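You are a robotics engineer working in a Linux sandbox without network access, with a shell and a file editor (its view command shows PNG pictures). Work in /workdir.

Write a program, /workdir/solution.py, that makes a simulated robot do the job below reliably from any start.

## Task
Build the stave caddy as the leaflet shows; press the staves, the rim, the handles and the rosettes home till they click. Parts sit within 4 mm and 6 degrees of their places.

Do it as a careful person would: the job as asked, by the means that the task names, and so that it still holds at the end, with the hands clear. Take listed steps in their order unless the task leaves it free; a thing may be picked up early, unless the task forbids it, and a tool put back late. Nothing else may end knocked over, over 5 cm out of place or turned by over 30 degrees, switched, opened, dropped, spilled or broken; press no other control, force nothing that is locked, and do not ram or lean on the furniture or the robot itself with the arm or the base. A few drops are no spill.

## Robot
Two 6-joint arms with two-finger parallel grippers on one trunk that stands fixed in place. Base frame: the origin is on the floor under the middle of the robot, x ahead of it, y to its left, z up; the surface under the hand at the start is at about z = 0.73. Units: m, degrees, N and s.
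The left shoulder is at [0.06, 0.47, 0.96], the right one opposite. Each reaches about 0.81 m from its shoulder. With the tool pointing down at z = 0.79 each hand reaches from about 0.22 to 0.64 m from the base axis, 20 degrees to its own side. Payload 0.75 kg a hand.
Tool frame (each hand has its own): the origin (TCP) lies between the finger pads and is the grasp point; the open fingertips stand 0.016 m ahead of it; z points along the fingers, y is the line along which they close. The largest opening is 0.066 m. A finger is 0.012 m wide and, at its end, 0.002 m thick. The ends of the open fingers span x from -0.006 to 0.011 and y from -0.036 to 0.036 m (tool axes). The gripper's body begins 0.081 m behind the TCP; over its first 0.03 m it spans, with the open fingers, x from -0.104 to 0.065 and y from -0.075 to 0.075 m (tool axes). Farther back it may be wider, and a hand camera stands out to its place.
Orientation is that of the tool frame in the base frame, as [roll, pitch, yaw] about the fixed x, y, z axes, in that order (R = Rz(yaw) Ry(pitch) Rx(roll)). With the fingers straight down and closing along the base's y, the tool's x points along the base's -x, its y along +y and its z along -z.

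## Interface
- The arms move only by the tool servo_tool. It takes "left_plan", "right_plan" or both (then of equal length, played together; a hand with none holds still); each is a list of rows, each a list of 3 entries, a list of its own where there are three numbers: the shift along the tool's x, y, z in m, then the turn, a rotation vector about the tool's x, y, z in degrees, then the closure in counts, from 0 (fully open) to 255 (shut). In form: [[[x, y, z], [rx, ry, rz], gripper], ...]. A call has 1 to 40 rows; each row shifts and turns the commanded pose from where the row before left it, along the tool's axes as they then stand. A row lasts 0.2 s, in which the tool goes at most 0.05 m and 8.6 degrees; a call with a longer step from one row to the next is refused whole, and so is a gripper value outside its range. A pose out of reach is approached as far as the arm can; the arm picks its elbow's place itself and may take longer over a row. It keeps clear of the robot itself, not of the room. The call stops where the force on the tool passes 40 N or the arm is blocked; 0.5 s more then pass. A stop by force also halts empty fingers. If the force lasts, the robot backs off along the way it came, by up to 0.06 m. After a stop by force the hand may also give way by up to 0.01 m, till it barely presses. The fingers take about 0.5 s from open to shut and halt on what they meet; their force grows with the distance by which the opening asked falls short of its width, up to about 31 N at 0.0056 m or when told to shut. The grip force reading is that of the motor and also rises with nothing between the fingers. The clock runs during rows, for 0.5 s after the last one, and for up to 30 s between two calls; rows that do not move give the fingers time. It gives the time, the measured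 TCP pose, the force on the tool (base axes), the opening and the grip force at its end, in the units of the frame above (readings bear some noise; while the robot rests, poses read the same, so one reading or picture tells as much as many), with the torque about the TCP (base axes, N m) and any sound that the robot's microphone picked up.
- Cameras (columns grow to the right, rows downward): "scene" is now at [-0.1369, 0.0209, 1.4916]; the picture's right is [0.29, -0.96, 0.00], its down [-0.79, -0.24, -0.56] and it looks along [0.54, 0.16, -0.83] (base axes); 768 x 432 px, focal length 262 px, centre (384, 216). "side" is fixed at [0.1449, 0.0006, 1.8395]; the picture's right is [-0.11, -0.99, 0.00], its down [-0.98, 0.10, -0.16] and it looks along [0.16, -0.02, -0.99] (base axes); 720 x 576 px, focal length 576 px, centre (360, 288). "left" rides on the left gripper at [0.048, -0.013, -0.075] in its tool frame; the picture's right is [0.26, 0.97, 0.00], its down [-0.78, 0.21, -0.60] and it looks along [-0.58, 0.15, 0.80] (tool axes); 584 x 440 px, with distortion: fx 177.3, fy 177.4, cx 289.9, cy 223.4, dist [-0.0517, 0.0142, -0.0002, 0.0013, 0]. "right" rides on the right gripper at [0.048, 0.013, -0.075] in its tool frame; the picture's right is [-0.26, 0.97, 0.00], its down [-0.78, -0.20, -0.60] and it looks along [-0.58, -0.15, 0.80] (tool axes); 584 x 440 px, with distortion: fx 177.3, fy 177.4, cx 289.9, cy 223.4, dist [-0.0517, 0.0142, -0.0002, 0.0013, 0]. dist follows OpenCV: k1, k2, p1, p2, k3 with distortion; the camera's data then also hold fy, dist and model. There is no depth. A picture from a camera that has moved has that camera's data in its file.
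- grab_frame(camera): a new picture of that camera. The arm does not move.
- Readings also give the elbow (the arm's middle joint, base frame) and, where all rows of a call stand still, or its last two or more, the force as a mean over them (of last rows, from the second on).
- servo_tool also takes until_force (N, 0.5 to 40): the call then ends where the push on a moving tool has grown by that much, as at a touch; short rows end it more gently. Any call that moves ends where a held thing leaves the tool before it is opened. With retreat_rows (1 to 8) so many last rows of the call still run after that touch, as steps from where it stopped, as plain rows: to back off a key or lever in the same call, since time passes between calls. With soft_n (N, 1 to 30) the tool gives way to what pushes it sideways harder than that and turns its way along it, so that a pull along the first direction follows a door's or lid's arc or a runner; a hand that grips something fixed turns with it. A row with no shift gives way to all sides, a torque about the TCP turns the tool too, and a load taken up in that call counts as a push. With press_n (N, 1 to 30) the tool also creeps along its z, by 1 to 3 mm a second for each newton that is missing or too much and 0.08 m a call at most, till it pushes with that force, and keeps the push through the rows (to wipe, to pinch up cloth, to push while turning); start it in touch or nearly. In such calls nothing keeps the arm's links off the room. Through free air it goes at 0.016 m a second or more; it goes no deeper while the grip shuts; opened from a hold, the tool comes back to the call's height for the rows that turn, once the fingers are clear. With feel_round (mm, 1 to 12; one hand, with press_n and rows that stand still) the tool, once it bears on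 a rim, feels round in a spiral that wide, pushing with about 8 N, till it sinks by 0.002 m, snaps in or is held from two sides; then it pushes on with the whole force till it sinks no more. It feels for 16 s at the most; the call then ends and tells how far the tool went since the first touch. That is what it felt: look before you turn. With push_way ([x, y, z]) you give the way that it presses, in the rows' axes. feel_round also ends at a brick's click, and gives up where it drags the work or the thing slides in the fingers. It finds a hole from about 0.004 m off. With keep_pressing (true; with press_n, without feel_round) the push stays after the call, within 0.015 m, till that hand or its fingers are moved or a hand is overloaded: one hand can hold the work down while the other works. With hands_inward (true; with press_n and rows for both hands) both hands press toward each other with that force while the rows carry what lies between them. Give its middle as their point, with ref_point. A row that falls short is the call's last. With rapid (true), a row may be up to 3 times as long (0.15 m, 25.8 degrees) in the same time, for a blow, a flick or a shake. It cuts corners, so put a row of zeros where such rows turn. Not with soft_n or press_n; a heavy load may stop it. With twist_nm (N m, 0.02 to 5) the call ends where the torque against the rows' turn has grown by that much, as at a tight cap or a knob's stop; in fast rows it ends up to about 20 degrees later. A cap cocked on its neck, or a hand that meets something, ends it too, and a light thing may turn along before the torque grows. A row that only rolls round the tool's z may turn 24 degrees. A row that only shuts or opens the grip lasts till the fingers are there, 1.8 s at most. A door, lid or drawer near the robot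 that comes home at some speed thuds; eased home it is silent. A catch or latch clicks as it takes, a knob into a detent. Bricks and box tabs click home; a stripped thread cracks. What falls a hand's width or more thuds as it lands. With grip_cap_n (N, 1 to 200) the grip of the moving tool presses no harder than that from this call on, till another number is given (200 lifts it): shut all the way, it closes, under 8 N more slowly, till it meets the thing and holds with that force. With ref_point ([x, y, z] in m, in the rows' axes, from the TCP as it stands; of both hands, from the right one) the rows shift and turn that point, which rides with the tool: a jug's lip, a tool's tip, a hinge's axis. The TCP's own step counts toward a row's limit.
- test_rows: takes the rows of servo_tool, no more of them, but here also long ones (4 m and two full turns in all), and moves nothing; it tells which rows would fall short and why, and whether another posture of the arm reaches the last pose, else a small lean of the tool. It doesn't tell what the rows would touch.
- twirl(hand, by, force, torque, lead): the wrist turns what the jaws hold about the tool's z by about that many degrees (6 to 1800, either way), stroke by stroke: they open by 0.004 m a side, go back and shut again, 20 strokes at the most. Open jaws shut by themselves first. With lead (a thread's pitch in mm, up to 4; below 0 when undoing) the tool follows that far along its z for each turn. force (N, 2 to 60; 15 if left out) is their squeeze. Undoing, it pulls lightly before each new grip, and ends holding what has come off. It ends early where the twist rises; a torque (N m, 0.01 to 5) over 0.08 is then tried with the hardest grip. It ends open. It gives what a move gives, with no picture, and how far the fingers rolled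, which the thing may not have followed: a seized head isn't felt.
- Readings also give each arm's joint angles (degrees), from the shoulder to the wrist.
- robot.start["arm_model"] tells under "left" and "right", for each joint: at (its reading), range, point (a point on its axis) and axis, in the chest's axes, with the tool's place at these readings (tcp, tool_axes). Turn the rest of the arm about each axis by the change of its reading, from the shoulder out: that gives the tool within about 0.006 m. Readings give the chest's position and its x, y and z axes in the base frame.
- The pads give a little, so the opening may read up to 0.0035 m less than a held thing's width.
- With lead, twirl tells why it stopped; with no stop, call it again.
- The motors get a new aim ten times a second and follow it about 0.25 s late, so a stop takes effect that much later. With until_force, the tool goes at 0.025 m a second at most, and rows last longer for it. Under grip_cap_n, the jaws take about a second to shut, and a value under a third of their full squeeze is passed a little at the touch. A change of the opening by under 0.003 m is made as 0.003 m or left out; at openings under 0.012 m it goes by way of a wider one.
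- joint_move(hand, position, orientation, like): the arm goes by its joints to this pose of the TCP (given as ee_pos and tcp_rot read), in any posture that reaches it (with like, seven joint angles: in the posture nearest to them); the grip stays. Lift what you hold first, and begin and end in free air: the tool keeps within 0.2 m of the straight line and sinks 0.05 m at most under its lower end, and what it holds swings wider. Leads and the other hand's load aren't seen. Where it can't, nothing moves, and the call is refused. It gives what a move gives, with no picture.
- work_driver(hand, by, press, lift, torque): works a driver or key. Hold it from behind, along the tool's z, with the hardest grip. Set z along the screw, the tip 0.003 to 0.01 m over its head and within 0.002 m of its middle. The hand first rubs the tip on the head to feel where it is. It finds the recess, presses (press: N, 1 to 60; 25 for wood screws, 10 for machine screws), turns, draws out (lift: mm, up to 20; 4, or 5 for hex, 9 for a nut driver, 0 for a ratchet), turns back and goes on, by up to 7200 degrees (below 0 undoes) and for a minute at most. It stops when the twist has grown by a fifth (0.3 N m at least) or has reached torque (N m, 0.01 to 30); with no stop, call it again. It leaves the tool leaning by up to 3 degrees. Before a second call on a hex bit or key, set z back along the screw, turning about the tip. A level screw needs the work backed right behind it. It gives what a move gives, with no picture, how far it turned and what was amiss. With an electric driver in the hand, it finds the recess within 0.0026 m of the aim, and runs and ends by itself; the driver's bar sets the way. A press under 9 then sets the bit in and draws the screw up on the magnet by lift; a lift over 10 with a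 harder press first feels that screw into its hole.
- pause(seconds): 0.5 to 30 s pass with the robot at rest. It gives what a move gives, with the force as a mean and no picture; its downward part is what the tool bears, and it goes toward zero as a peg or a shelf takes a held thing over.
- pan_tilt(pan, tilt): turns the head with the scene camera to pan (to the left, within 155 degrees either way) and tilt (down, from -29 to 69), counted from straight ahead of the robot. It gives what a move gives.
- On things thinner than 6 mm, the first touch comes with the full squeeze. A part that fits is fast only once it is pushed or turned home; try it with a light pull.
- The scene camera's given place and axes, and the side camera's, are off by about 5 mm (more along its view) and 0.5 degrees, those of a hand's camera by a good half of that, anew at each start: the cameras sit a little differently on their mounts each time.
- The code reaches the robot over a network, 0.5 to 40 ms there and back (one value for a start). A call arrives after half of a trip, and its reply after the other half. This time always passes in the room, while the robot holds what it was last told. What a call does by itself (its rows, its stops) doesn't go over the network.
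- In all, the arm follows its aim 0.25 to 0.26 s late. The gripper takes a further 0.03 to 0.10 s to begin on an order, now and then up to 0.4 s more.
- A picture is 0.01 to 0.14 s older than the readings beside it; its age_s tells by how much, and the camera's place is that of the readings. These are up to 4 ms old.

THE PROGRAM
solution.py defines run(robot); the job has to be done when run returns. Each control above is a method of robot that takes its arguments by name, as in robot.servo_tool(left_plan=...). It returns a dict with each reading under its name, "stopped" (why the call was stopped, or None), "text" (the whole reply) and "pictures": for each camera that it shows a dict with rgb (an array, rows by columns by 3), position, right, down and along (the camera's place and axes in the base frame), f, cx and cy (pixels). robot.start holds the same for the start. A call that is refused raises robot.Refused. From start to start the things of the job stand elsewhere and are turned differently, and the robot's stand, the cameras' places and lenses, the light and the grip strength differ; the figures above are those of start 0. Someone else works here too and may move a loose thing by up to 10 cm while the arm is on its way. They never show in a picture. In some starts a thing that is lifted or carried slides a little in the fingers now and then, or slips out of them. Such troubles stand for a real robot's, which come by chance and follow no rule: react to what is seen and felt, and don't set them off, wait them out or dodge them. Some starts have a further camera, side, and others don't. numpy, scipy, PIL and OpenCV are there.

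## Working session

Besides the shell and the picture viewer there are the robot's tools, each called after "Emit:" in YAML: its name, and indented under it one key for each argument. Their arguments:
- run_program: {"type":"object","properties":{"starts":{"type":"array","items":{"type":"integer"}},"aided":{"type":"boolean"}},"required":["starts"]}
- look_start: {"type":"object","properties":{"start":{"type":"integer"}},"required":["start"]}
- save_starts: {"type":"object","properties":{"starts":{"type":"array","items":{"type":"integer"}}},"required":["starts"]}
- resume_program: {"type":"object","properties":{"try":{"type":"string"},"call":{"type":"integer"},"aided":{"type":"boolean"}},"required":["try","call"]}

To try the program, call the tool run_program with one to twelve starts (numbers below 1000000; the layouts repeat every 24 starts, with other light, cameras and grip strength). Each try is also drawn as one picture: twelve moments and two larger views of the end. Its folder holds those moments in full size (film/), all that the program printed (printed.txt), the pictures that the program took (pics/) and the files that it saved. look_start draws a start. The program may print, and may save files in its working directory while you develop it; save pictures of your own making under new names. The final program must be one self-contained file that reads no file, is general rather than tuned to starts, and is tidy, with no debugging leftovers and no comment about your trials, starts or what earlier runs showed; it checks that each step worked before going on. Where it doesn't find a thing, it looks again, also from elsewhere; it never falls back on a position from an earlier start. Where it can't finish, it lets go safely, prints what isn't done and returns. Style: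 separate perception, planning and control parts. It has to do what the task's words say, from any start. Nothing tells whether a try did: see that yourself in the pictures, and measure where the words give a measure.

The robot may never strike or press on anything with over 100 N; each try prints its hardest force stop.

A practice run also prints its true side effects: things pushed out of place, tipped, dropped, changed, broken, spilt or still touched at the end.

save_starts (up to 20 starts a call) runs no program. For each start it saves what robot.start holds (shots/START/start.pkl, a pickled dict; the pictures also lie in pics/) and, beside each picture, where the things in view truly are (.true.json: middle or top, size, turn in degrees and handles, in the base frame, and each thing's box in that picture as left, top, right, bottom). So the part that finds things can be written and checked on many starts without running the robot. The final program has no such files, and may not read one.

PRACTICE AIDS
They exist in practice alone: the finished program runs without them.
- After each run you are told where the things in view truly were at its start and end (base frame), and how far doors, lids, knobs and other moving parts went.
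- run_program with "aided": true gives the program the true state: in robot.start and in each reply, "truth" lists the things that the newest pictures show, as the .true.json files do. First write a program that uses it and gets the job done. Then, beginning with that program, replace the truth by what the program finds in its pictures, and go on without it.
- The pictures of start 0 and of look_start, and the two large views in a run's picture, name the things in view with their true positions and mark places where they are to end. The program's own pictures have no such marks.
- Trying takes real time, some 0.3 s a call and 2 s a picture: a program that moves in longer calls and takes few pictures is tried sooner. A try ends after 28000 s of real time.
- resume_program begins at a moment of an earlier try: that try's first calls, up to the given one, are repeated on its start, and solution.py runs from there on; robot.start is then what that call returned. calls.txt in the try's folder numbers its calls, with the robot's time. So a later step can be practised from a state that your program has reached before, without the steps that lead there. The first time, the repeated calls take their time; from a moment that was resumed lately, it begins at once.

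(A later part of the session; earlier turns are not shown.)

```bash
cd /workdir/dev; cat src/70_job.py
```

```text
# ======================================================================================
# The job: what is known of the table, and finding things on it
# ======================================================================================

# Distance, turn, lean and side lean of the views in which an arm learns its offsets.
LEARNING_VIEWS = [(0.22, 0, 0, 0), (0.21, -45, 10, 0), (0.21, 0, 10, -22), (0.21, 45, 10, 0), (0.21, 0, 10, 22),
                  (0.24, 0, 35, 0), (0.28, 20, 0, 0)]
ALL_ROUND = [(0, 0, 0), (-20, 8, -24), (20, 8, 24), (0, 30, 0)]
PLATE_HEIGHTS = {"base": BASE_TOP, "rim": TRAY + RIM_THICKNESS}
MIDDLE_SPOTS = [(x - shift, y - shift) for shift in (0, 0.06) for y in (0.0, 0.12, -0.12) for x in (0.44, 0.32, 0.55)]
LEFT_SPOTS = [(0.43, 0.28), (0.33, 0.22), (0.53, 0.2), (0.56, 0.38), (0.33, 0.4), (0.25, 0.28), (0.45, 0.48), (0.62, 0.28)]
RIGHT_SPOTS = [(0.33, -0.22), (0.25, -0.25), (0.43, -0.25), (0.33, -0.4), (0.45, -0.42), (0.23, -0.42), (0.33, -0.1),
               (0.55, -0.3), (0.55, -0.48), (0.33, -0.58)]


class Scout:
    """Looks for the parts with the hands' cameras and remembers where they are."""

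    def __init__(self, robot):
        self.left, self.right = Arm(robot, "left"), Arm(robot, "right")
        self.records, self.outlines, self.table_views = [], {}, []
        self.places, self.rosettes, self.mistaken = {}, [], []
        self.looks, self.layers, self.rimmed, self.handles = 0, 0, False, []
        self.floor, self.on_rim, self.caught, self.offered = SAFE_HEIGHT, [], None, False
        self.standing = np.zeros(len(STAVE_HOLES), bool)
        self.racked = np.ones(len(RACK_PLACES), bool)

    def home(self, arm):
        return pose((0.33, -0.36 * arm.chain.side, 1.0), hand_down(20 * arm.chain.side))

    def park(self, arm):
        if gap(arm.target, self.home(arm))[0] > 0.02:
            arm.travel(self.home(arm), 0.94)

    def look_at(self, arm, target, *how):
        """Pictures the target; None if the arm cannot get such a view."""
        floor = self.crossing(arm)
        tool = viewpoint(arm.chain, np.asarray(target, float), *how, floor=floor)
        if tool is None:
            return None
        arm.travel(tool, floor)
        return arm.past_load(arm.look())

    def crossing(self, arm):
        """The height at which a hand, with what it holds, clears all that is on the table."""
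        return max(self.floor, self.floor - FINGERTIP - 5 * MM + arm.overhang())

    def sweep(self, arm, spots):
        """Overviews of these spots of the table, one after the other."""
        for (x, y), turn in zip(spots, itertools.cycle((0, -30, 25))):
            view = self.look_at(arm, (x, y, TRAY), 0.3, turn)
            if view is not None:
                yield view, (x, y)

    def near(self, arm, place, spots):
        """Views of a place: two close ones, then overviews about it and of other spots."""
        for _ in range(2):
            self.looks += 1
            turn = (0, 30, -30)[self.looks % 3]
            view = self.look_at(arm, place - (0, 0.12 * arm.chain.side * arm.holds, 0), 0.22, turn)
            if view is not None:
                yield view, place[:2]
        around = [place[:2] + shift for shift in ((0, 0), (0.08, 0), (0, 0.1), (0, -0.1))]
        yield from self.sweep(arm, around + spots)

    def learn(self, arm, name, spots, views):
        """Finds a plate and pictures it from several sides, for the arm's calibration."""
        z, taken = PLATE_HEIGHTS[name], []
        for view, _ in self.sweep(arm, spots):
            taken.append(view)
            sighting = sight_plates(view, z).get(name)
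            if sighting:
                break
        else:
            raise Trouble("the %s is not to be seen" % name)
        self.records.append((arm.chain, name, z, sighting))
        for how in views:
            view = self.look_at(arm, sighting.plate[:3, 3], *how)
            if view is not None:
                taken.append(view)
                found = sight_plates(view, z).get(name)
                if found:
                    sighting = found
                    self.records.append((arm.chain, name, z, found))
        if arm.chain not in self.outlines:
            arm.gains = colour_gains([sighting for chain, _, _, sighting in self.records if chain is arm.chain])
            note("gains", arm.gains)
            arm.chain.mount_error, self.outlines[arm.chain] = sight_fingers(arm.chain, taken)
        plates = calibrate(self.records, self.outlines)
        for (_, kind, height, _), plate in zip(self.records, plates):
            self.places[kind] = levelled(plate, height)
        self.table_views += [(arm.chain, view) for view in taken]
        for chain, view in self.table_views:
            view.camera = chain.true_pose(view.joints) @ chain.mount()

    def get_ready(self):
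        """Calibrates both arms on the base and the rim, and finds the stave rack."""
        for arm in (self.left, self.right):
            arm.jump(self.home(arm))
        self.learn(self.left, "base", MIDDLE_SPOTS, LEARNING_VIEWS)
        self.park(self.left)
        self.learn(self.right, "base", [self.places["base"][:2, 3]] + MIDDLE_SPOTS, LEARNING_VIEWS)
        self.learn(self.right, "rim", RIGHT_SPOTS, LEARNING_VIEWS[:4])
        self.seek_rack()
        for _, view in self.table_views[-4:]:
            self.note_rosettes(view)

    def seek_rack(self):
        """Finds the stave rack, starting behind the rim."""
        for spot in [self.places["rim"][:2, 3] + (0.2, -0.07), (0.5, -0.3), (0.6, -0.3), (0.5, -0.4), (0.5, -0.2)]:
            views = [self.look_at(self.right, (*spot, 0.78), 0.24, turn, 15) for turn in (-25, 25)]
            views = [view for view in views if view is not None]
            if views:
                rack, scores = find_rack(views, spot)
                note("rack", rack[:2, 3], scores)
                if np.median(scores) > 0.15:
                    self.places["rack"] = rack
                    self.note_rosettes(views[0])
                    return
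        raise Trouble("the staves are not to be seen")

    def note_rosettes(self, view, middle=None):
        """Notes the rosettes that a view shows about a point or the right tray, and returns them."""
        view = view.behind([apply(self.places["base"], CADDY_BODY)] * self.rimmed)
        seen = find_rosettes(view, apply(self.places["rack"], TRAY_MIDDLE) if middle is None else middle, 0.26, TRAY)
        self.rosettes = seen + [old for old in self.rosettes if all(gap(old, new)[0] > 0.02 for new in seen)]
        return seen

    def layer_height(self, more=0):
        return BASE_TOP + (self.layers + more) * BAND_HEIGHT

    def rim_seat(self, above=0.0):
        return levelled(self.places["base"], STAVE_TOP + above)

    def caddy_guesses(self, view):
        """Poses at which the view may show the base, beginning with the known one."""
        known = self.places["base"]
        yield known
        if self.rimmed:
            yield from rim_guesses(view, known[:2, 3], 0.22, STAVE_TOP)
        yield from find_pads(view, known[:2, 3], 0.2, BASE_TOP)
        if self.layers:
            yield from band_guesses(view, known[:2, 3], 0.25, self.layer_height(-1))
        sighting = sight_plates(view, BASE_TOP, least=7).get("base")
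        if sighting:
            yield sighting.plate

    def spot_caddy(self, view):
        """Notes the base's pose if the view shows it; returns whether it does."""
        known, fits = self.places["base"], []
        for guess in self.caddy_guesses(view):
            guess = turned_like(levelled(guess, BASE_TOP), known)
            if self.rimmed:
                rim = levelled(guess, STAVE_TOP)
                hidden = view.behind([apply(rim, body) for body in self.on_rim])
                fits.append(fit_rim(hidden, rim, (5, 5, 1.5, 0.3, 0.3, 3)))
            else:
                fits.append(fit_caddy(view, guess, self.standing, self.layers)[:2])
            if fits[-1][1] > 0.72:
                break
        place, backing = max(fits, key=lambda fit: fit[1])
        note("caddy", (place - known)[:3, 3] / MM, wrap(yaw_of(place) - yaw_of(known)), [f[1] for f in fits])
        if backing > 0.53:
            self.places["base"] = levelled(place, BASE_TOP)
        return backing > 0.53

    def seek_caddy(self, arm):
        """Finds the base where it was, or else near by; returns the view that shows it."""
        middle = self.places["base"][:3, 3] + 0.06 * self.rimmed * UP
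        for view, _ in self.near(arm, middle, MIDDLE_SPOTS):
            if self.spot_caddy(view):
                return view
        raise Trouble("the base is not to be seen")

    def seek_pad(self):
        """Finds the pad in two views that agree, and notes the rosettes that they show."""
        arm = self.right
        start = self.places["pad"] if "pad" in self.places else self.places["rack"] @ flat_pose(-0.2, -0.09, 0, 0)
        for view, spot in self.near(arm, start[:3, 3], RIGHT_SPOTS + MIDDLE_SPOTS):
            for pad in find_pads(view, spot, 0.25, TRAY, ANY_LEVEL):
                second = self.look_at(arm, pad[:3, 3], 0.19, -25)
                for again in find_pads(second, pad[:2, 3], 0.1, pad[2, 3], ANY_LEVEL) if second else []:
                    if np.linalg.norm((again - pad)[:2, 3]) < 0.012:
                        self.places["pad"] = fit_pad([view, second], again, ANY_LEVEL)[0]
                        self.note_rosettes(view)
                        return self.places["pad"]
        raise Trouble("the pad is not to be seen")

    def past_staves(self, view):
        """The view without what the standing staves hide."""
        return view.behind([apply(self.places["base"], STAVE_CORE + hole - HOLE_DEPTH * UP) for hole in STAVE_HOLES[self.standing]])

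    def past_upright(self, view):
        """The view without what the standing and the racked staves hide."""
        return self.past_staves(view).behind([apply(self.places["rack"], STAVE_CORE + foot) for foot in RACK_PLACES[self.racked]])

    def all_round(self, arm, target, distance):
        """Views of a target from several sides, for finding a fallen stave."""
        arm.closure = 0
        views = (self.look_at(arm, target, distance, *how) for how in ALL_ROUND)
        return [self.past_upright(view) for view in views if view is not None]

    def seek_stave(self):
        """Finds a fallen stave, along the way from the rack to the base and then all about.

        What looks like one is looked at closely; if nothing is clear, the likeliest is taken.
        """
        base, rack, checked = self.places["base"][:2, 3], self.places["rack"][:2, 3], []
        spots = [self.places["stave"][:2, 3]] if "stave" in self.places else []
        between = (base + rack) / 2
        spots += [base, between, between - (0.15, 0), rack, base + (0, 0.12), base + (0.15, 0), rack - (0.2, 0.05), rack + (0.12, 0)]
        for spot in spots:
            views = self.all_round(self.right, (*spot, TRAY), 0.26)
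            fits = [fit_lying_stave(views[k:] + views[:k], guess) for k in range(len(views))
                    for guess in lying_guesses(views[k], spot, 0.18)]
            for stave, likeness in sorted(fits, key=lambda fit: -fit[1]):
                others = self.mistaken + [fit[0] for fit in checked]
                if likeness > 0.17 and all(np.linalg.norm((stave - other)[:2, 3]) > 0.015 for other in others):
                    close = self.all_round(self.right, stave[:3, 3], 0.17)
                    checked.append(fit_lying_stave(close + views * (len(close) < 3), stave, range(-8, 9, 4)))
                    note("lying?", stave[:3, 3] / MM, likeness, checked[-1][0][:3, 3] / MM, yaw_of(checked[-1][0]), tilt_of(checked[-1][0]), checked[-1][1], len(close))
                    if checked[-1][1] > 0.27:
                        return checked[-1][0]
        stave, likeness = max(checked, key=lambda fit: fit[1], default=(None, 0))
        if likeness < 0.2:
            self.mistaken, self.racked[self.slot] = [], True
            raise Trouble("the stave that has left the rack is not to be seen")
        return stave

    def sight_laid_pad(self, arm):
        """The pose of the pad on or near the base; None if it is not there."""
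        arm.closure = 0
        view, base = self.past_staves(self.seek_caddy(arm)), self.places["base"]
        fits = [fit_pad([view], guess, (5, 5, 5)) for guess in [base] + pad_guesses(view, base[:2, 3], 0.15, BASE_TOP)]
        pad, backing = max(fits, key=lambda fit: fit[1])
        note("pad on base", apply(inverse(base), pad[:3, 3]) / MM, wrap(yaw_of(pad) - yaw_of(base), 180), [f[1] for f in fits])
        return turned_like(pad, base) if backing > 0.45 else None

    def seek_band(self, colour):
        """Finds a band in two views that agree, and notes the other bands that they show."""
        arm = self.left
        start = self.places[colour][:3, 3] if colour in self.places else np.array([*LEFT_SPOTS[0], TRAY])
        for view, spot in self.near(arm, start, LEFT_SPOTS + MIDDLE_SPOTS):
            band = self.note_bands(view, spot).get(colour)
            second = None if band is None else self.look_at(arm, band[:3, 3], 0.22, -25)
            again = second and self.note_bands(second, band[:2, 3]).get(colour)
            if again is not None and gap(turned_like(again, band), band)[0] < 0.012:
                self.places[colour] = fit_band([view, second], again)[0]
                return self.places[colour]
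        raise Trouble("the %s band is not to be seen" % colour)

    def note_bands(self, view, middle):
        """Notes the loose bands that a view shows, and returns them by colour."""
        found = {colour: place for colour, place in find_bands(view, middle, 0.28, TRAY).items()
                 if gap(place, self.places["base"])[0] > 0.08}
        self.places.update(found)
        return found

    def seek_rim(self):
        for view, _ in self.near(self.right, self.places["rim"][:3, 3], RIGHT_SPOTS + MIDDLE_SPOTS):
            sighting = sight_plates(view, PLATE_HEIGHTS["rim"]).get("rim")
            if sighting:
                self.places["rim"] = levelled(sighting.plate, sighting.plate[2, 3])
                return self.places["rim"]
        raise Trouble("the rim is not to be seen")

    def seek_handle(self):
        """Finds a handle in its rack."""
        slots = [self.places["rack"] @ slot for slot in HANDLE_SLOTS]
        for view, _ in self.near(self.right, (self.places["rack"] @ HANDLE_RACK)[:3, 3], []):
            self.note_rosettes(view)
            for slot in slots:
                note("handle?", handle_shows(view, slot))
                if handle_shows(view, slot) > 0.5:
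                    return slot
        raise Trouble("no handle is to be seen")

    def seek_rosette(self):
        """Finds a loose rosette in two views that agree."""
        arm = self.right
        start = self.rosettes[0][:3, 3] if self.rosettes else apply(self.places["rack"], TRAY_MIDDLE)
        for view, spot in self.near(arm, start, RIGHT_SPOTS + MIDDLE_SPOTS):
            for rosette in self.note_rosettes(view, spot):
                second = self.look_at(arm, rosette[:3, 3], 0.2, -30, 15)
                for again in find_rosettes(second, rosette[:2, 3], 0.04, TRAY) if second else []:
                    place, likeness = max((fit_rosette([view, second], shifted(again, lower * UP), 6) for lower in (0, TABLE - TRAY)),
                                          key=lambda fit: fit[1])
                    note("rosette", place[:3, 3] / MM, tilt_of(place), yaw_of(place), likeness)
                    if likeness > 0.36 and place[2, 3] < TRAY + 0.025:
                        self.rosettes = [other for other in self.rosettes if gap(other, place)[0] > 0.025]
                        return place
        raise Trouble("no rosette is to be seen")

    def band_blocks(self):
        """The bands that wait for their turn."""
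        return [Block(self.places[colour], np.add(BAND_HALF, BAND_WALL / 2), TRAY + BAND_HEIGHT, BAND_CORNER, BAND_WALL)
                for colour in BANDS[self.layers + 1:] if colour in self.places]

    def tray_blocks(self, without=None):
        """What stands on the right tray, but for the stave in one slot."""
        rack = self.places["rack"]
        blocks = [Block(rack, (0.035, 0.112), TRAY + RACK_HEIGHT), Block(rack @ ROSETTE_RACK, (0.012, 0.045), TRAY + 0.014),
                  Block(rack @ HANDLE_RACK, HANDLE_RACK_HALF, TRAY + 0.013)]
        blocks += [Block(rack @ slot, (0.046, 0.007), TRAY + 0.055) for slot in HANDLE_SLOTS if len(self.handles) < 2]
        blocks += [post(apply(rack, RACK_PLACES[slot]), STAVE_RADIUS, TRAY + STAVE_LENGTH)
                   for slot in np.flatnonzero(self.racked) if slot != without]
        return blocks + [post(rosette[:3, 3], ROSETTE_RADIUS, rosette[2, 3] + HEART_TOP) for rosette in self.rosettes]

    def low_blocks(self):
        """All that is known to stand about while the staves are set."""
        base, rim = self.places["base"], self.places["rim"]
        return self.tray_blocks() + self.stave_blocks() + [Block(rim, BASE_HALF, rim[2, 3]), Block(base, BASE_HALF, BASE_TOP),
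                                                           Block(base, PAD_HALF, BASE_TOP + PAD_THICKNESS)]

    def rack_berth(self):
        """The room that a hand which leans far has to leave the racked staves."""
        return [post(foot, 0.016, TRAY + STAVE_LENGTH + 0.005) for foot in apply(self.places["rack"], RACK_PLACES[self.racked])]

    def spare_spots(self):
        """Spots of the right tray that are free once the pad and the rim have left it."""
        return apply(self.places["rack"], [(-0.21, y, 0) for y in (-0.08, -0.02, 0.04)])

    def caddy_blocks(self):
        """The caddy with its rim, and its handles."""
        rim = self.rim_seat()
        return [Block(rim, (0.072, 0.056), STAVE_TOP - 0.008)] + [Block(rim @ seat, (0.04, 0.005), STAVE_TOP + HANDLE_TOP)
                                                                  for seat in self.handles]

    def stave_blocks(self):
        return [post(hole, STAVE_RADIUS, STAVE_TOP) for hole in apply(self.places["base"], STAVE_HOLES[self.standing])]
```

```bash
cd /workdir/dev; sed -n 1,330p src/80_steps.py
```

```text
# ======================================================================================
# The job: its steps
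# ======================================================================================

TCP = np.zeros(3)
TRIES = 10
BAND_PLAY, BAND_PINCH = 0.5 * MM, 0.5 * MM
TRIAL_SHIFTS = [(-0.4, 0), (-0.4, 0), (-1.9, 0), (1.1, 0), (-0.4, 1.5), (-0.4, -1.5)]


class Job(Scout):
    @property
    def clicks(self):
        return self.left.clicks + self.right.clicks

    @property
    def clicked(self):
        """Whether a click has been heard since the present part was taken."""
        return self.clicks > self.earlier_clicks

    def persist(self, arm, take, put, sits):
        """Takes a part and puts it in its place, again and again until it sits there."""
        self.misses, self.offered, self.earlier_clicks = 0, False, self.clicks
        for self.tries in range(TRIES):
            try:
                if not arm.holds:
                    take(arm)
                    self.earlier_clicks = self.clicks
                put(arm)
            except Trouble:
                self.back_off(arm)
            if not arm.holds and sits(arm):
                return
        raise Trouble("it does not come to sit right")

    def back_off(self, arm):
        """Takes the hand straight up, with empty fingers a little apart; starts anew if it is stopped."""
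        for _ in range(3):
            with contextlib.suppress(Trouble):
                arm.relax()
                if not arm.holds:
                    arm.grip(min(arm.width + 8 * MM, OPEN))
                arm.rise(max(self.crossing(arm) - arm.target[2, 3], 0), stride=0.02)
                return
        raise Trouble("the %s hand does not come clear" % arm.name)

    def push_home(self, arm, tool, point, depth, opening):
        """Pushes the load into its holes, from a pose at their mouths, and lets go once it has sunk by depth.

        It is not pressed where the hand has landed wide; after each miss it is aimed a little differently.
        """
        mouth, self.offered = apply(tool, point), True
        ahead, aside = TRIAL_SHIFTS[self.misses % len(TRIAL_SHIFTS)]
        aim = shifted(tool, spin(2, bearing(mouth - arm.chain.shoulder)) @ (ahead, aside, 0) * MM)
        for _ in range(4):
            arm.settle(shifted(aim, 4.5 * MM * UP), point, within=MM, tries=3)
            before = arm.at(point) - apply(aim, point)  # dev
            arm.move(shifted(aim, -3 * MM * UP), stride=0.003, free=False)
            miss = arm.at(point) - apply(aim, point)
            note("land", before / MM, miss / MM)
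            if miss[2] < -0.7 * MM or np.linalg.norm(miss[:2]) < 1.4 * MM:
                break
            arm.move(shifted(aim, 8 * MM * UP), stride=0.004, free=False)
        for followed, deeper in ((1.5 * MM, 1.2 * depth), (0.8 * depth, 2.2 * depth)):
            if not self.clicked and arm.at(point)[2] < mouth[2] - followed:
                arm.move(shifted(aim, -deeper * UP), stride=0.003, free=False)
        if not self.clicked:
            arm.press(aim, point, 16, mouth[2] - 0.018, mouth[2] - depth)
        note("try", ahead, aside, before / MM, miss / MM, (arm.at(point) - mouth) / MM, arm.force)
        if not self.clicked and arm.at(point)[2] > mouth[2] - depth:
            self.misses += 1
            arm.move(shifted(aim, 0.012 * UP), stride=0.004, free=False)
            if not self.rimmed or self.spot_caddy(arm.past_load(arm.look())):
                raise Trouble("it has missed its hole")
            # The caddy has come along, so the pin is in its hole after all.
            note("STUCK")
            arm.move(shifted(aim, -2 * MM * UP), stride=0.003, free=False)
        arm.grip(opening)

    def tap_home(self, arm, point, place, blocks, give):
        """Sets the shut fingertips on a point, draws it over its place and presses; returns whether it bore them."""
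        tool, tip = tapping_pose(arm.chain, point, blocks)
        arm.travel(shifted(tool, 6 * MM * UP), max(tool[2, 3] + 0.02, arm.target[2, 3]), 0)
        arm.settle(shifted(tool, 4 * MM * UP), tip, within=MM)
        arm.move(shifted(tool, -3 * MM * UP), stride=0.003, free=False)
        arm.bear(tool, tip, 5)
        if not self.clicked:
            arm.press(shifted(tool, place - point), tip, 31, point[2] - give)
        bore = arm.at(tip)[2] > point[2] - give
        arm.rise(0.025)
        return bore

    # The base

    def centre_base(self):
        """Hauls the base to where both arms reach it well."""
        points, room = sight_room([view for _, view in self.table_views], self.places["base"])
        spot, far, self.clearing = work_spot(points, room, self.places["base"])
        note("spot", spot[:2, 3], far[:2, 3])
        arm = self.right
        for _ in range(8):
            self.seek_caddy(arm)
            base = self.places["base"]
            turn = wrap(yaw_of(spot) - yaw_of(base), 180)
            way, detour = (np.linalg.norm((end - base)[:2, 3]) for end in (spot, far))
            note("base", base[:2, 3], yaw_of(base))
            if way < 0.015 and abs(turn) < 18:
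                break
            end, way = (far, detour) if abs(turn) > 20 + way / 0.0015 and way < detour else (spot, way)
            end = flat_pose(*end[:3, 3], yaw_of(base) + np.sign(turn) * min(abs(turn), 10 + way / 0.0015))
            other = self.left if arm is self.right else self.right
            if plan_haul(other.chain, base, end)[0] > plan_haul(arm.chain, base, end)[0] + 0.1:
                self.park(arm)
                arm = other
                continue
            with contextlib.suppress(Trouble):
                self.haul(arm, base, end)
            arm.relax()
            arm.rise(0.04)
            arm.closure = 0
        self.park(self.left)

    def haul(self, arm, start, end):
        _, grip, width = plan_haul(arm.chain, start, end)
        note("haul", arm.name, width, _, tilt_of(grip))
        corner = lowest_corner(30)
        arm.travel(shifted(start @ grip, 6 * MM * UP), 0.85, width)
        arm.settle(shifted(start @ grip, 6 * MM * UP), corner, within=1.2 * MM)
        arm.move(shifted(start @ grip, -3 * MM * UP), stride=0.004, free=False)
        arm.bear(start @ grip, corner, 8)
        depth = arm.at(corner)[2]
        note("depth", (depth - BASE_TOP) / MM)
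        if depth < BASE_TOP - 0.011:
            raise Trouble("the fingertips have missed the base")
        distance, angle = gap(start, end)
        count = int(max(distance / 0.018, angle / 8)) + 1
        for share in np.r_[np.arange(1, count + 1) / count, 1]:
            arm.bear(blend(start, end, share) @ grip, corner, 8)
            self.places["base"] = levelled(arm.tool @ inverse(grip), BASE_TOP)
            if arm.at(corner)[2] > depth + 3.5 * MM:
                raise Trouble("the fingertips have come out of the holes")

    # The pad

    def lay_pad(self):
        self.seek_caddy(self.right)
        self.pad_drift = np.zeros(3)
        self.persist(self.right, self.take_pad, self.put_pad, self.pad_sits)

    def take_pad(self, arm):
        pad = self.seek_pad()
        blocks = self.tray_blocks() + [Block(self.places["rim"], BASE_HALF, self.places["rim"][2, 3])]
        easy, grip, pad, _ = best_transfer(arm.chain, pad_grips(), OPEN, (either_way(pad), blocks, 0.06),
                                           (either_way(self.places["base"]), [], 0.06))
        note("pad grip", pad[:3, 3] / MM, easy, 180 - tilt_of(grip), grip[:3, 3] / MM)
        if easy < 0 and ease(arm.chain, pad @ grip, OPEN, blocks, 0.06) < 0.2 and self.tries < TRIES / 2:
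            self.places["pad"] = roomier_place(arm.chain, pad, blocks)
            self.slide_pad(arm, pad, self.places["pad"], blocks)
            raise Trouble("the pad had no room for the hand")
        arm.travel(shifted(pad @ grip, 0.045 * UP), SAFE_HEIGHT, OPEN)
        pads = find_pads(arm.look(), pad[:2, 3], 0.08, pad[2, 3], ANY_LEVEL)
        if not pads or gap(turned_like(pads[0], pad), pad)[0] > 0.015:
            raise Trouble("the pad is no longer where it was")
        pad = turned_like(pads[0], pad)
        arm.move(shifted(pad @ grip, 0.018 * UP))
        arm.settle(shifted(pad @ grip, 0.018 * UP))
        arm.move(pad @ grip, stride=0.008)
        held = inverse(pad) @ arm.tool
        arm.grip(0.052)
        note("pad width", arm.width, (held - grip)[:3, 3] / MM)
        if not arm.holds:
            raise Trouble("the pad is not in the fingers")
        arm.load, arm.load_bodies = inverse(shifted(grip, (held - grip)[:3, 3] * [1, 0, 1])), [PAD_BODY]
        arm.taken_at = pad @ grip
        arm.rise(0.02)

    def slide_pad(self, arm, pad, end, blocks):
        """Sets both fingertips on the pad and slides it to another pose."""
        grip, width, lean = plan_slide(arm.chain, pad, end, blocks)
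        note("slide", (end - pad)[:3, 3] / MM, wrap(yaw_of(end) - yaw_of(pad)), lean, width, yaw_of(pad @ grip), clearance(pad @ grip, width, blocks))
        arm.travel(shifted(pad @ grip, 0.11 * UP), self.floor, width)
        arm.move(shifted(pad @ grip, 8 * MM * UP), stride=0.02)
        arm.move(shifted(pad @ grip, -2 * MM * UP), stride=0.003, free=False)
        for share in np.linspace(0, 1, 6):
            arm.bear(blend(pad, end, share) @ grip, lowest_corner(lean), 6)
        self.back_off(arm)

    def put_pad(self, arm):
        self.seek_caddy(arm)
        base = shifted(self.places["base"], -self.pad_drift)
        tool = easiest(arm.chain, [place @ inverse(arm.load) for place in either_way(base)], arm.width)
        arm.travel(shifted(tool, 5 * MM * UP), BASE_TOP + 0.06)
        arm.settle(shifted(tool, 5 * MM * UP))
        arm.move(shifted(tool, -0.5 * MM * UP), stride=0.003, free=False)
        arm.grip(OPEN)
        arm.rise(0.03)

    def pad_sits(self, arm):
        """Whether the pad lies in the middle of the base; a small miss is allowed for in the next try."""
        pad, base = self.sight_laid_pad(arm), self.places["base"]
        if pad is None:
            return False
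        self.places["pad"] = pad
        distance, angle = gap(pad, base)
        if distance < 5 * MM:
            self.pad_drift += 0.6 * (pad - base)[:3, 3]
        return max(distance / MM, angle) < 2 + 0.25 * self.tries

    def mind_pad(self, arm):
        """Slides the pad back to the middle of the base if it has been jogged."""
        for _ in range(4):
            pad, base = self.sight_laid_pad(arm), self.places["base"]
            if pad is None:
                continue
            distance, angle = gap(pad, base)
            if distance < 3 * MM and angle < 4.5:
                return
            end = pose(blend(pad, base, 1.4)[:3, 3], blend(pad, base, 2 * (angle > 4))[:3, :3])
            with contextlib.suppress(Trouble):
                self.slide_pad(arm, pad, end, self.stave_blocks())
        if pad is None:
            raise Trouble("the pad is no longer on the base")

    # The staves

    def set_staves(self):
        for self.slot in np.flatnonzero(self.racked):
            self.hole = self.free_holes()[-1]
            self.persist(self.right, self.take_stave, self.put_stave, self.stave_sits)
            self.racked[self.slot] = False
            self.mind_pad(self.right)
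            checkpoint(self, "stave")

    def free_holes(self):
        """The base's empty holes, beginning with the one nearest to the right shoulder."""
        distances = np.linalg.norm(apply(self.places["base"], STAVE_HOLES) - self.right.chain.shoulder, axis=1)
        return [hole for hole in distances.argsort() if not self.standing[hole]]

    def stave_top(self):
        return apply(self.places["base"], STAVE_HOLES[self.hole] + (STAVE_TOP - BASE_TOP) * UP)

    def take_stave(self, arm):
        """Takes the next stave from the rack, to which it may yet slip back, or from where it has fallen."""
        if not self.racked[self.slot]:
            return self.gather_stave(arm)
        foot = apply(self.places["rack"], RACK_PLACES[self.slot])
        _, (pick, _) = stave_grip(arm.chain, [(foot + STAVE_LENGTH * UP, 0.026, self.tray_blocks(without=self.slot), 0.11),
                                              (self.stave_top(), 0.02, self.stave_blocks(), 0.11)])
        note("stave", self.slot, "hole", self.hole, 180 - tilt_of(pick))
        arm.travel(shifted(pick, 0.035 * UP), self.floor, 0.04)
        view = arm.look()
        rack, backing, _ = fit_rack(view, self.places["rack"], self.racked)
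        seen = apply(rack, RACK_PLACES[self.slot])
        note("racked", (seen - foot) / MM, backing, _[self.slot])
        if backing < 0.35:
            self.seek_rack()
            raise Trouble("the stave rack is no longer where it was")
        self.places["rack"], self.racked[self.slot] = rack, False
        if self.tries:
            _, top, backing = sight_loose_stave([view], seen)
            note("leans?", (top - seen) / MM, backing)
            if backing > 0.5:
                seen = top - STAVE_LENGTH * UP
            elif fit_rack(view, rack, self.racked)[2][self.slot] > 0.88:
                return self.gather_stave(arm)
        self.close_on(arm, self.reach_for(arm, pose(seen), shifted(pick, -foot), 0.026, 0.012 * UP), [STAVE_BODY])
        self.racked[self.slot] = True
        if arm.width < 6 * MM and self.tries < 2:
            arm.grip(0.026)
            raise Trouble("the stave is at the fingers' edge")
        arm.rise(0.025)

    def gather_stave(self, arm):
        """Takes a fallen stave by its top; one on the base, or one that is hard to get at, is laid down elsewhere instead."""
        stave = self.seek_stave()
        on_base = Block(self.places["base"], BASE_HALF, 1).distance(apply(stave, STAVE_AXIS)).min() < 0
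        if not on_base:
            self.mind_pad(arm)
        self.hole = self.free_holes()[0]
        foot, blocks = self.stave_top() - STAVE_LENGTH * UP, self.low_blocks() + [surroundings(stave)]
        ends = [flat_pose(*foot, bearing(foot - arm.chain.shoulder) + turn) @ inverse(FROM_FOOT) for turn in range(-60, 61, 10)]
        easy, grip, stave, _ = best_transfer(arm.chain, end_grips(), 0.02, (either_way(stave), blocks + self.rack_berth(), 0.1),
                                             (ends, self.stave_blocks(), 0.11))
        note("gather", on_base, easy, 180 - tilt_of(grip), self.hole)
        if on_base or easy < 0.1 and ease(arm.chain, stave @ grip, 0.02, blocks + self.rack_berth(), 0.1) < 0.6:
            self.move_stave(stave, blocks)
            raise Trouble("the stave had to be laid elsewhere")
        self.pick_stave(arm, stave, grip)

    def move_stave(self, stave, blocks):
        """Lays a stave on the right tray or, if the left hand gets at it better, in the clearing behind the base."""
        plans = []
        for arm, spots, next_grips, rolls, price in ((self.right, self.spare_spots(), end_grips()[1:2], [0], 0),
                                                     (self.left, [self.clearing], cross_grips([0]), (0, -24, 24), 0.35)):
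            beds = stave_beds(self.right.chain, spots, next_grips, self.low_blocks() + self.rack_berth())
            beds = [bed @ pose(abs(roll) / 12 * MM * UP, spin(0, roll)) for bed in beds for roll in rolls]
            easy, grip, _, bed = best_transfer(arm.chain, cross_grips(), 0.018, ([stave], blocks, 0.1), (beds, self.low_blocks(), 0.06))
            note("move stave", arm.name, easy, grip[:3, 3] / MM, 180 - tilt_of(grip), bed[:3, 3] / MM, yaw_of(bed), tilt_of(bed))
            plans.append((min(easy, 0.5) - price, arm, grip, bed))
        merit, arm, grip, bed = max(plans, key=lambda plan: plan[0])
        if merit < -0.5:
            self.mistaken.append(stave)
            raise Trouble("the stave lies out of the hands' reach")
        if arm is self.left:
            self.park(self.right)
        try:
            self.pick_stave(arm, stave, grip)
            self.set_down(arm, bed @ FROM_FOOT @ inverse(arm.load))
            self.places["stave"] = bed
        finally:
            self.back_off(arm)
            self.park(self.left)

    def pick_stave(self, arm, stave, grip):
        """Takes a lying stave. If the fingers shut over it, it may lie against an edge, and is scraped towards the base."""
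        self.places["stave"] = stave
        arm.travel(shifted(stave @ grip, 0.025 * UP), self.floor, 0.04)
        seen, likeness = fit_lying_stave([self.past_upright(arm.look())], stave, [0], range(-8, 9, 2))
        note("lying again", apply(inverse(stave), seen[:3, 3]) / MM, gap(seen, stave)[1], likeness)
        if likeness < 0.1:
            self.mistaken.append(stave)
            raise Trouble("the stave is no longer where it was")
        self.reach_for(arm, seen, grip, 0.018, 0.012 * UP)
        arm.move(shifted(seen @ grip, -7 * MM * UP), stride=0.003, free=False)
        arm.load, arm.load_bodies = inverse(arm.tool) @ seen @ FROM_FOOT, [STAVE_BODY]
        arm.grip(0)
        note("picked", arm.width, (arm.tool - seen @ grip)[:3, 3] / MM, arm.force)
        if not arm.holds:
```

```bash
cd /workdir/dev; sed -n 331,600p src/80_steps.py
```

```text
            tool = arm.tool
            inward = tool[:3, 1] * np.sign(tool[:3, 1] @ (self.places["base"] - tool)[:3, 3])
            for way in (-7, 5, 14):
                arm.bear(shifted(tool, way * MM * inward), FINGERTIP * UP, 4)
            raise Trouble("the stave is not in the fingers")
        if not 5.7 * MM < arm.width < 12 * MM:
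            self.mistaken.append(stave)
            arm.grip(0.03)
            raise Trouble("that was no stave")
        arm.rise(0.04)

    def put_stave(self, arm):
        """Sights the stave and the base together, then pushes it in; a hand that leans far sees the base only from over the hole."""
        rotation = holding_pose(arm.chain, self.stave_top(), arm.load, self.stave_blocks())[:3, :3]
        leaning = rotation[2, 2] > -0.67

        def upright(foot):
            return grip_at(foot, turn_onto(rotation @ arm.load[:3, 2], UP) @ rotation, arm.load[:3, 3])

        def sight(view, close):
            stave, backing = sight_held_stave([view, close], arm.tool, arm.tool @ arm.load)
            if self.tries:
                # One that had slipped may have stood on top of the rack, and is then held lower down.
                other = sight_held_stave([view, close], arm.tool, arm.tool @ arm.load @ pose(RACK_HEIGHT * UP))
                stave, backing = other if other[1] > max(backing + 0.12, 0.6) else (stave, backing)
            note("held", apply(inverse(arm.tool), stave[:3, 3]) / MM - arm.load[:3, 3] / MM, tilt_of(stave), backing)
            if backing < 0.35:
                raise Trouble("the stave is not to be seen in the fingers")
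            arm.load = inverse(arm.tool) @ stave

        if leaning:
            view = self.seek_caddy(arm)
            arm.travel(upright(self.stave_top() + 0.016 * UP), self.crossing(arm))
            sight(view, arm.look())
            arm.move(upright(self.stave_top() + 0.016 * UP), upright(self.stave_top() - 0.072 * UP))
        else:
            arm.travel(upright(apply(self.places["base"], (0, 0, 0.1))), self.crossing(arm))
            view = arm.look()
            self.confirm_caddy(arm, arm.past_load(view))
            arm.travel(upright(apply(self.places["base"], (0, 0, 0.028))), arm.target[2, 3])
        close = arm.look()
        sight(view, close)
        if leaning:
            self.spot_caddy(arm.past_load(close))
        else:
            self.confirm_caddy(arm, arm.past_load(close))
        hole, foot = apply(self.places["base"], STAVE_HOLES[self.hole]), arm.load[:3, 3]
        arm.move(upright(hole + 0.028 * UP))
        arm.move(upright(hole + 0.004 * UP))
        self.push_home(arm, upright(hole), foot, 5.5 * MM, 0.02)
        arm.rise(0.035)

    def stave_sits(self, arm):
        """Whether a stave stands in the hole; if none has clicked, the fingertips feel for it and press it home."""
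        offered, self.offered, firm, absent = self.offered, False, 0, 0
        while offered and not self.clicked and firm < 2 and absent < 2:
            arm.closure = 0
            views = [self.seek_caddy(arm) for _ in range(2)]
            _, top, backing = sight_loose_stave(views, self.stave_top() - (STAVE_LENGTH - MM) * UP)
            note("in hole?", (top - self.stave_top()) / MM, backing)
            if self.tap_home(arm, top if backing > 0.3 else self.stave_top(), self.stave_top(), self.stave_blocks(), 6 * MM):
                firm += 1
            else:
                absent += 0.25 if backing > 0.5 else 1
            note("tapped", self.clicked, firm, absent)
        self.standing[self.hole] = offered and absent < 2
        return self.standing[self.hole]

    # The bands

    def slip_on_bands(self):
        self.park(self.right)
        while self.layers < len(BANDS):
            self.colour = BANDS[self.layers]
            self.persist(self.left, self.take_band, self.put_band, self.band_sits)
            self.layers += 1
            checkpoint(self, "band")
        self.park(self.left)

    def band_places(self, depth):
        """The poses of a band whose underside is so far below the staves' tops."""
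        return either_way(levelled(self.places["base"], STAVE_TOP - depth))

    def take_band(self, arm):
        ends = self.band_places(0.012), self.stave_blocks(), 0.05
        if self.caught is not None:
            return self.free_band(arm, *plan_hooking(arm.chain, self.caught, self.stave_blocks(), ends)[1:3])
        _, grip, band, _ = plan_hooking(arm.chain, self.seek_band(self.colour), self.band_blocks(), ends)
        note("band grip", band[:3, 3] / MM, tilt_of(band), 180 - tilt_of(grip), grip[:3, 3] / MM)
        arm.travel(shifted(band @ grip, 0.07 * UP), SAFE_HEIGHT, 0.04)
        seen, backing = fit_band([arm.look().shrunk(2)], band)
        note("band again", (seen - band)[:3, 3] / MM, backing)
        if backing < 0.4:
            raise Trouble("the band is no longer where it was")
        self.hook(arm, seen, grip)
        self.lift_clear(arm)

    def free_band(self, arm, grip, band):
        """Lifts off a band that has caught on the staves' tops."""
        note("free", band[2, :2], grip[:3, 3] / MM, 180 - tilt_of(grip), ease(arm.chain, band @ grip, 0.022, self.stave_blocks()))
        arm.travel(shifted(band @ grip, 0.04 * band[:3, 2]), SAFE_HEIGHT, 0.022)
        self.hook(arm, band, grip)
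        arm.rise(STAVE_TOP + 0.02 - apply(band, np.vstack(BAND_BODY))[:, 2].min(), stride=0.006)
        arm.taken_at = easiest(arm.chain, [place @ grip for place in either_way(self.places[self.colour])], 0.022)

    def hook(self, arm, band, grip):
        """A grip would squash a band. So the fingers leave its wall some play, and roll until it hangs in them."""
        self.reach_for(arm, shifted(band, 4 * MM * band[:3, 2]), grip, 0.022, 0.018 * band[:3, 2])
        arm.move(band @ grip, stride=0.003, free=False)
        arm.taken_at, miss = band @ grip, apply(inverse(band @ grip), arm.at(TCP))
        note("band reached", miss / MM)
        grip = grip @ pose(miss * [1, 0, 1])
        self.leave_play(arm)
        droop = np.degrees(np.arctan((arm.width - BAND_WALL) / (16 * MM)))
        arm.move(band @ about_wall(droop + 5) @ grip, stride=0.003, free=False)
        note("rolled", arm.width)
        if arm.width < BAND_WALL - BAND_PINCH:
            arm.grip(0.022)
            raise Trouble("the fingers pinch the band")
        arm.hooking, arm.load, arm.load_bodies = arm.closure, inverse(about_wall(droop) @ grip), BAND_BODY

    def leave_play(self, arm):
        """Shuts the fingers on a band's wall, which they do only roughly, until they leave it the right play."""
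        width = BAND_WALL + BAND_PLAY
        for attempt in range(9):
            arm.grip(width)
            note("band play", arm.width, width)
            excess = arm.width - BAND_WALL - BAND_PLAY
            if arm.holds:
                break
            if -0.6 * MM < excess < (0.35 + 0.1 * attempt) * MM:
                return
            width = BAND_WALL + BAND_PLAY - np.clip(0.3 * excess, -0.25 * MM, 0.25 * MM)
            arm.grip(0.014)
        arm.grip(0.022)
        raise Trouble("the fingers pinch the band")

    def reach_for(self, arm, part, grip, width, offset):
        """Comes to a part from this offset, with the fingers so far apart; returns the grip that it has got to."""
        tool = arm.taken_at = part @ grip
        arm.closure = closure_for(width)
        arm.move(shifted(tool, offset), stride=0.02)
        arm.settle(shifted(tool, offset), within=1.2 * MM, tries=3)
        arm.move(tool, stride=0.008)
        miss = apply(inverse(tool), arm.at(TCP))
        note("reached", miss / MM)
        if np.linalg.norm(miss) > 7 * MM:
            raise Trouble("the fingers have met something")
        return grip @ pose(miss * [1, 0, 1])

    def close_on(self, arm, grip, bodies):
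        """Shuts the fingers on a part that they have reached with this grip."""
        arm.load, arm.load_bodies = inverse(grip), bodies
        arm.grip(0)
        note("closed", arm.width)
        if not arm.holds:
            raise Trouble("it is not in the fingers")

    def set_down(self, arm, tool):
        """Lets go of the load at this pose of the tool."""
        above = shifted(tool, (max(PLATFORM_EDGE + 0.1 - tool[0, 3], 0), 0, 0.04))
        arm.travel(above, self.crossing(arm))
        arm.move(shifted(tool, 0.02 * UP), shifted(tool, MM * UP), stride=0.008, free=False)
        arm.grip(min(arm.width + 0.016, OPEN))
        arm.rise(0.04)

    def put_back(self, arm):
        self.set_down(arm, arm.taken_at)

    def lift_clear(self, arm):
        """Lifts the load off the tray and, where the robot's platform stands out over it, draws it forward."""
        arm.rise(0.03)
        nearest = apply(arm.tool @ arm.load, np.vstack(arm.load_bodies))[:, 0].min()
        if nearest < PLATFORM_EDGE + 0.015:
            arm.move(shifted(arm.target, (PLATFORM_EDGE + 0.02 - nearest, 0, 0)), stride=0.015)

    def hover(self, arm, places, blocks=()):
        """Holds the load at the easiest of these poses and takes a picture."""
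        tool = easiest(arm.chain, [place @ inverse(arm.load) for place in places], arm.width, blocks, 0.02)
        arm.travel(tool, max(tool[2, 3], self.crossing(arm)))
        return arm.look()

    def confirm_caddy(self, arm, view):
        if not self.spot_caddy(view):
            self.seek_caddy(arm)
            raise Trouble("the base is no longer where it was")

    def put_band(self, arm):
        """Hooks the band's far corner over the staves, draws it back until the near one clears them, and lowers it."""
        views, tools, taken, self.offered = [], [], arm.load, True
        near = np.sign(inverse(taken)[:3, 3]) * [1, 1, 0]

        def sight(view):
            views.append(view)
            tools.append(arm.tool)
            arm.load, contrast = sight_held_band(views, tools, taken)
            if contrast < 0.52 or arm.width < BAND_WALL - BAND_PINCH:
                self.set_down(arm, shifted(arm.taken_at, 0.022 * UP))
                raise Trouble("the band does not hang right in the fingers")
            self.confirm_caddy(arm, arm.past_load(view))

        def held_at(drawn, up, tilt):
            band = turned_like(self.band_places(0)[0], arm.tool @ arm.load)
            turn = from_rotvec(tilt * np.cross(near, UP) * [1, 0.6, 0])
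            return band @ pose((drawn * near + up * UP) * MM, turn) @ inverse(arm.load)

        sight(self.hover(arm, self.band_places(-0.035)))
        arm.move(held_at(-3, 18, 8))
        sight(arm.look())
        arm.settle(held_at(-3, 13, 8), arm.load[:3, 3], within=0.8 * MM)
        checkpoint(self, "low")
        for stage in [held_at(-3, 0, 8)], [held_at(-1, -1, 8)], [held_at(-1, -6, 4), held_at(-0.5, -13, 1)]:
            arm.move(*stage, stride=0.003, free=False)
            note("stage", apply(inverse(held_at(0, 0, 0) @ arm.load), apply(arm.tool, arm.load[:3, 3])) / MM * (near + UP))
            checkpoint(self, "low")
        arm.grip(0.03)
        arm.rise(0.05)

    def band_sits(self, arm):
        """Whether the band lies level round the staves; one that has caught on them is noted."""
        arm.closure, views = 0, []
        while self.offered and len(views) < 2:
            views.append(self.past_staves(self.seek_caddy(arm)))
            band = sight_placed_band(views, self.places["base"], self.layers)
            sits = band is not None and tilt_of(band) < 4 and gap(band, levelled(self.places["base"], self.layer_height()))[0] < 9 * MM
            self.caught = None if sits else band
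            if sits:
                return True
        return False
```

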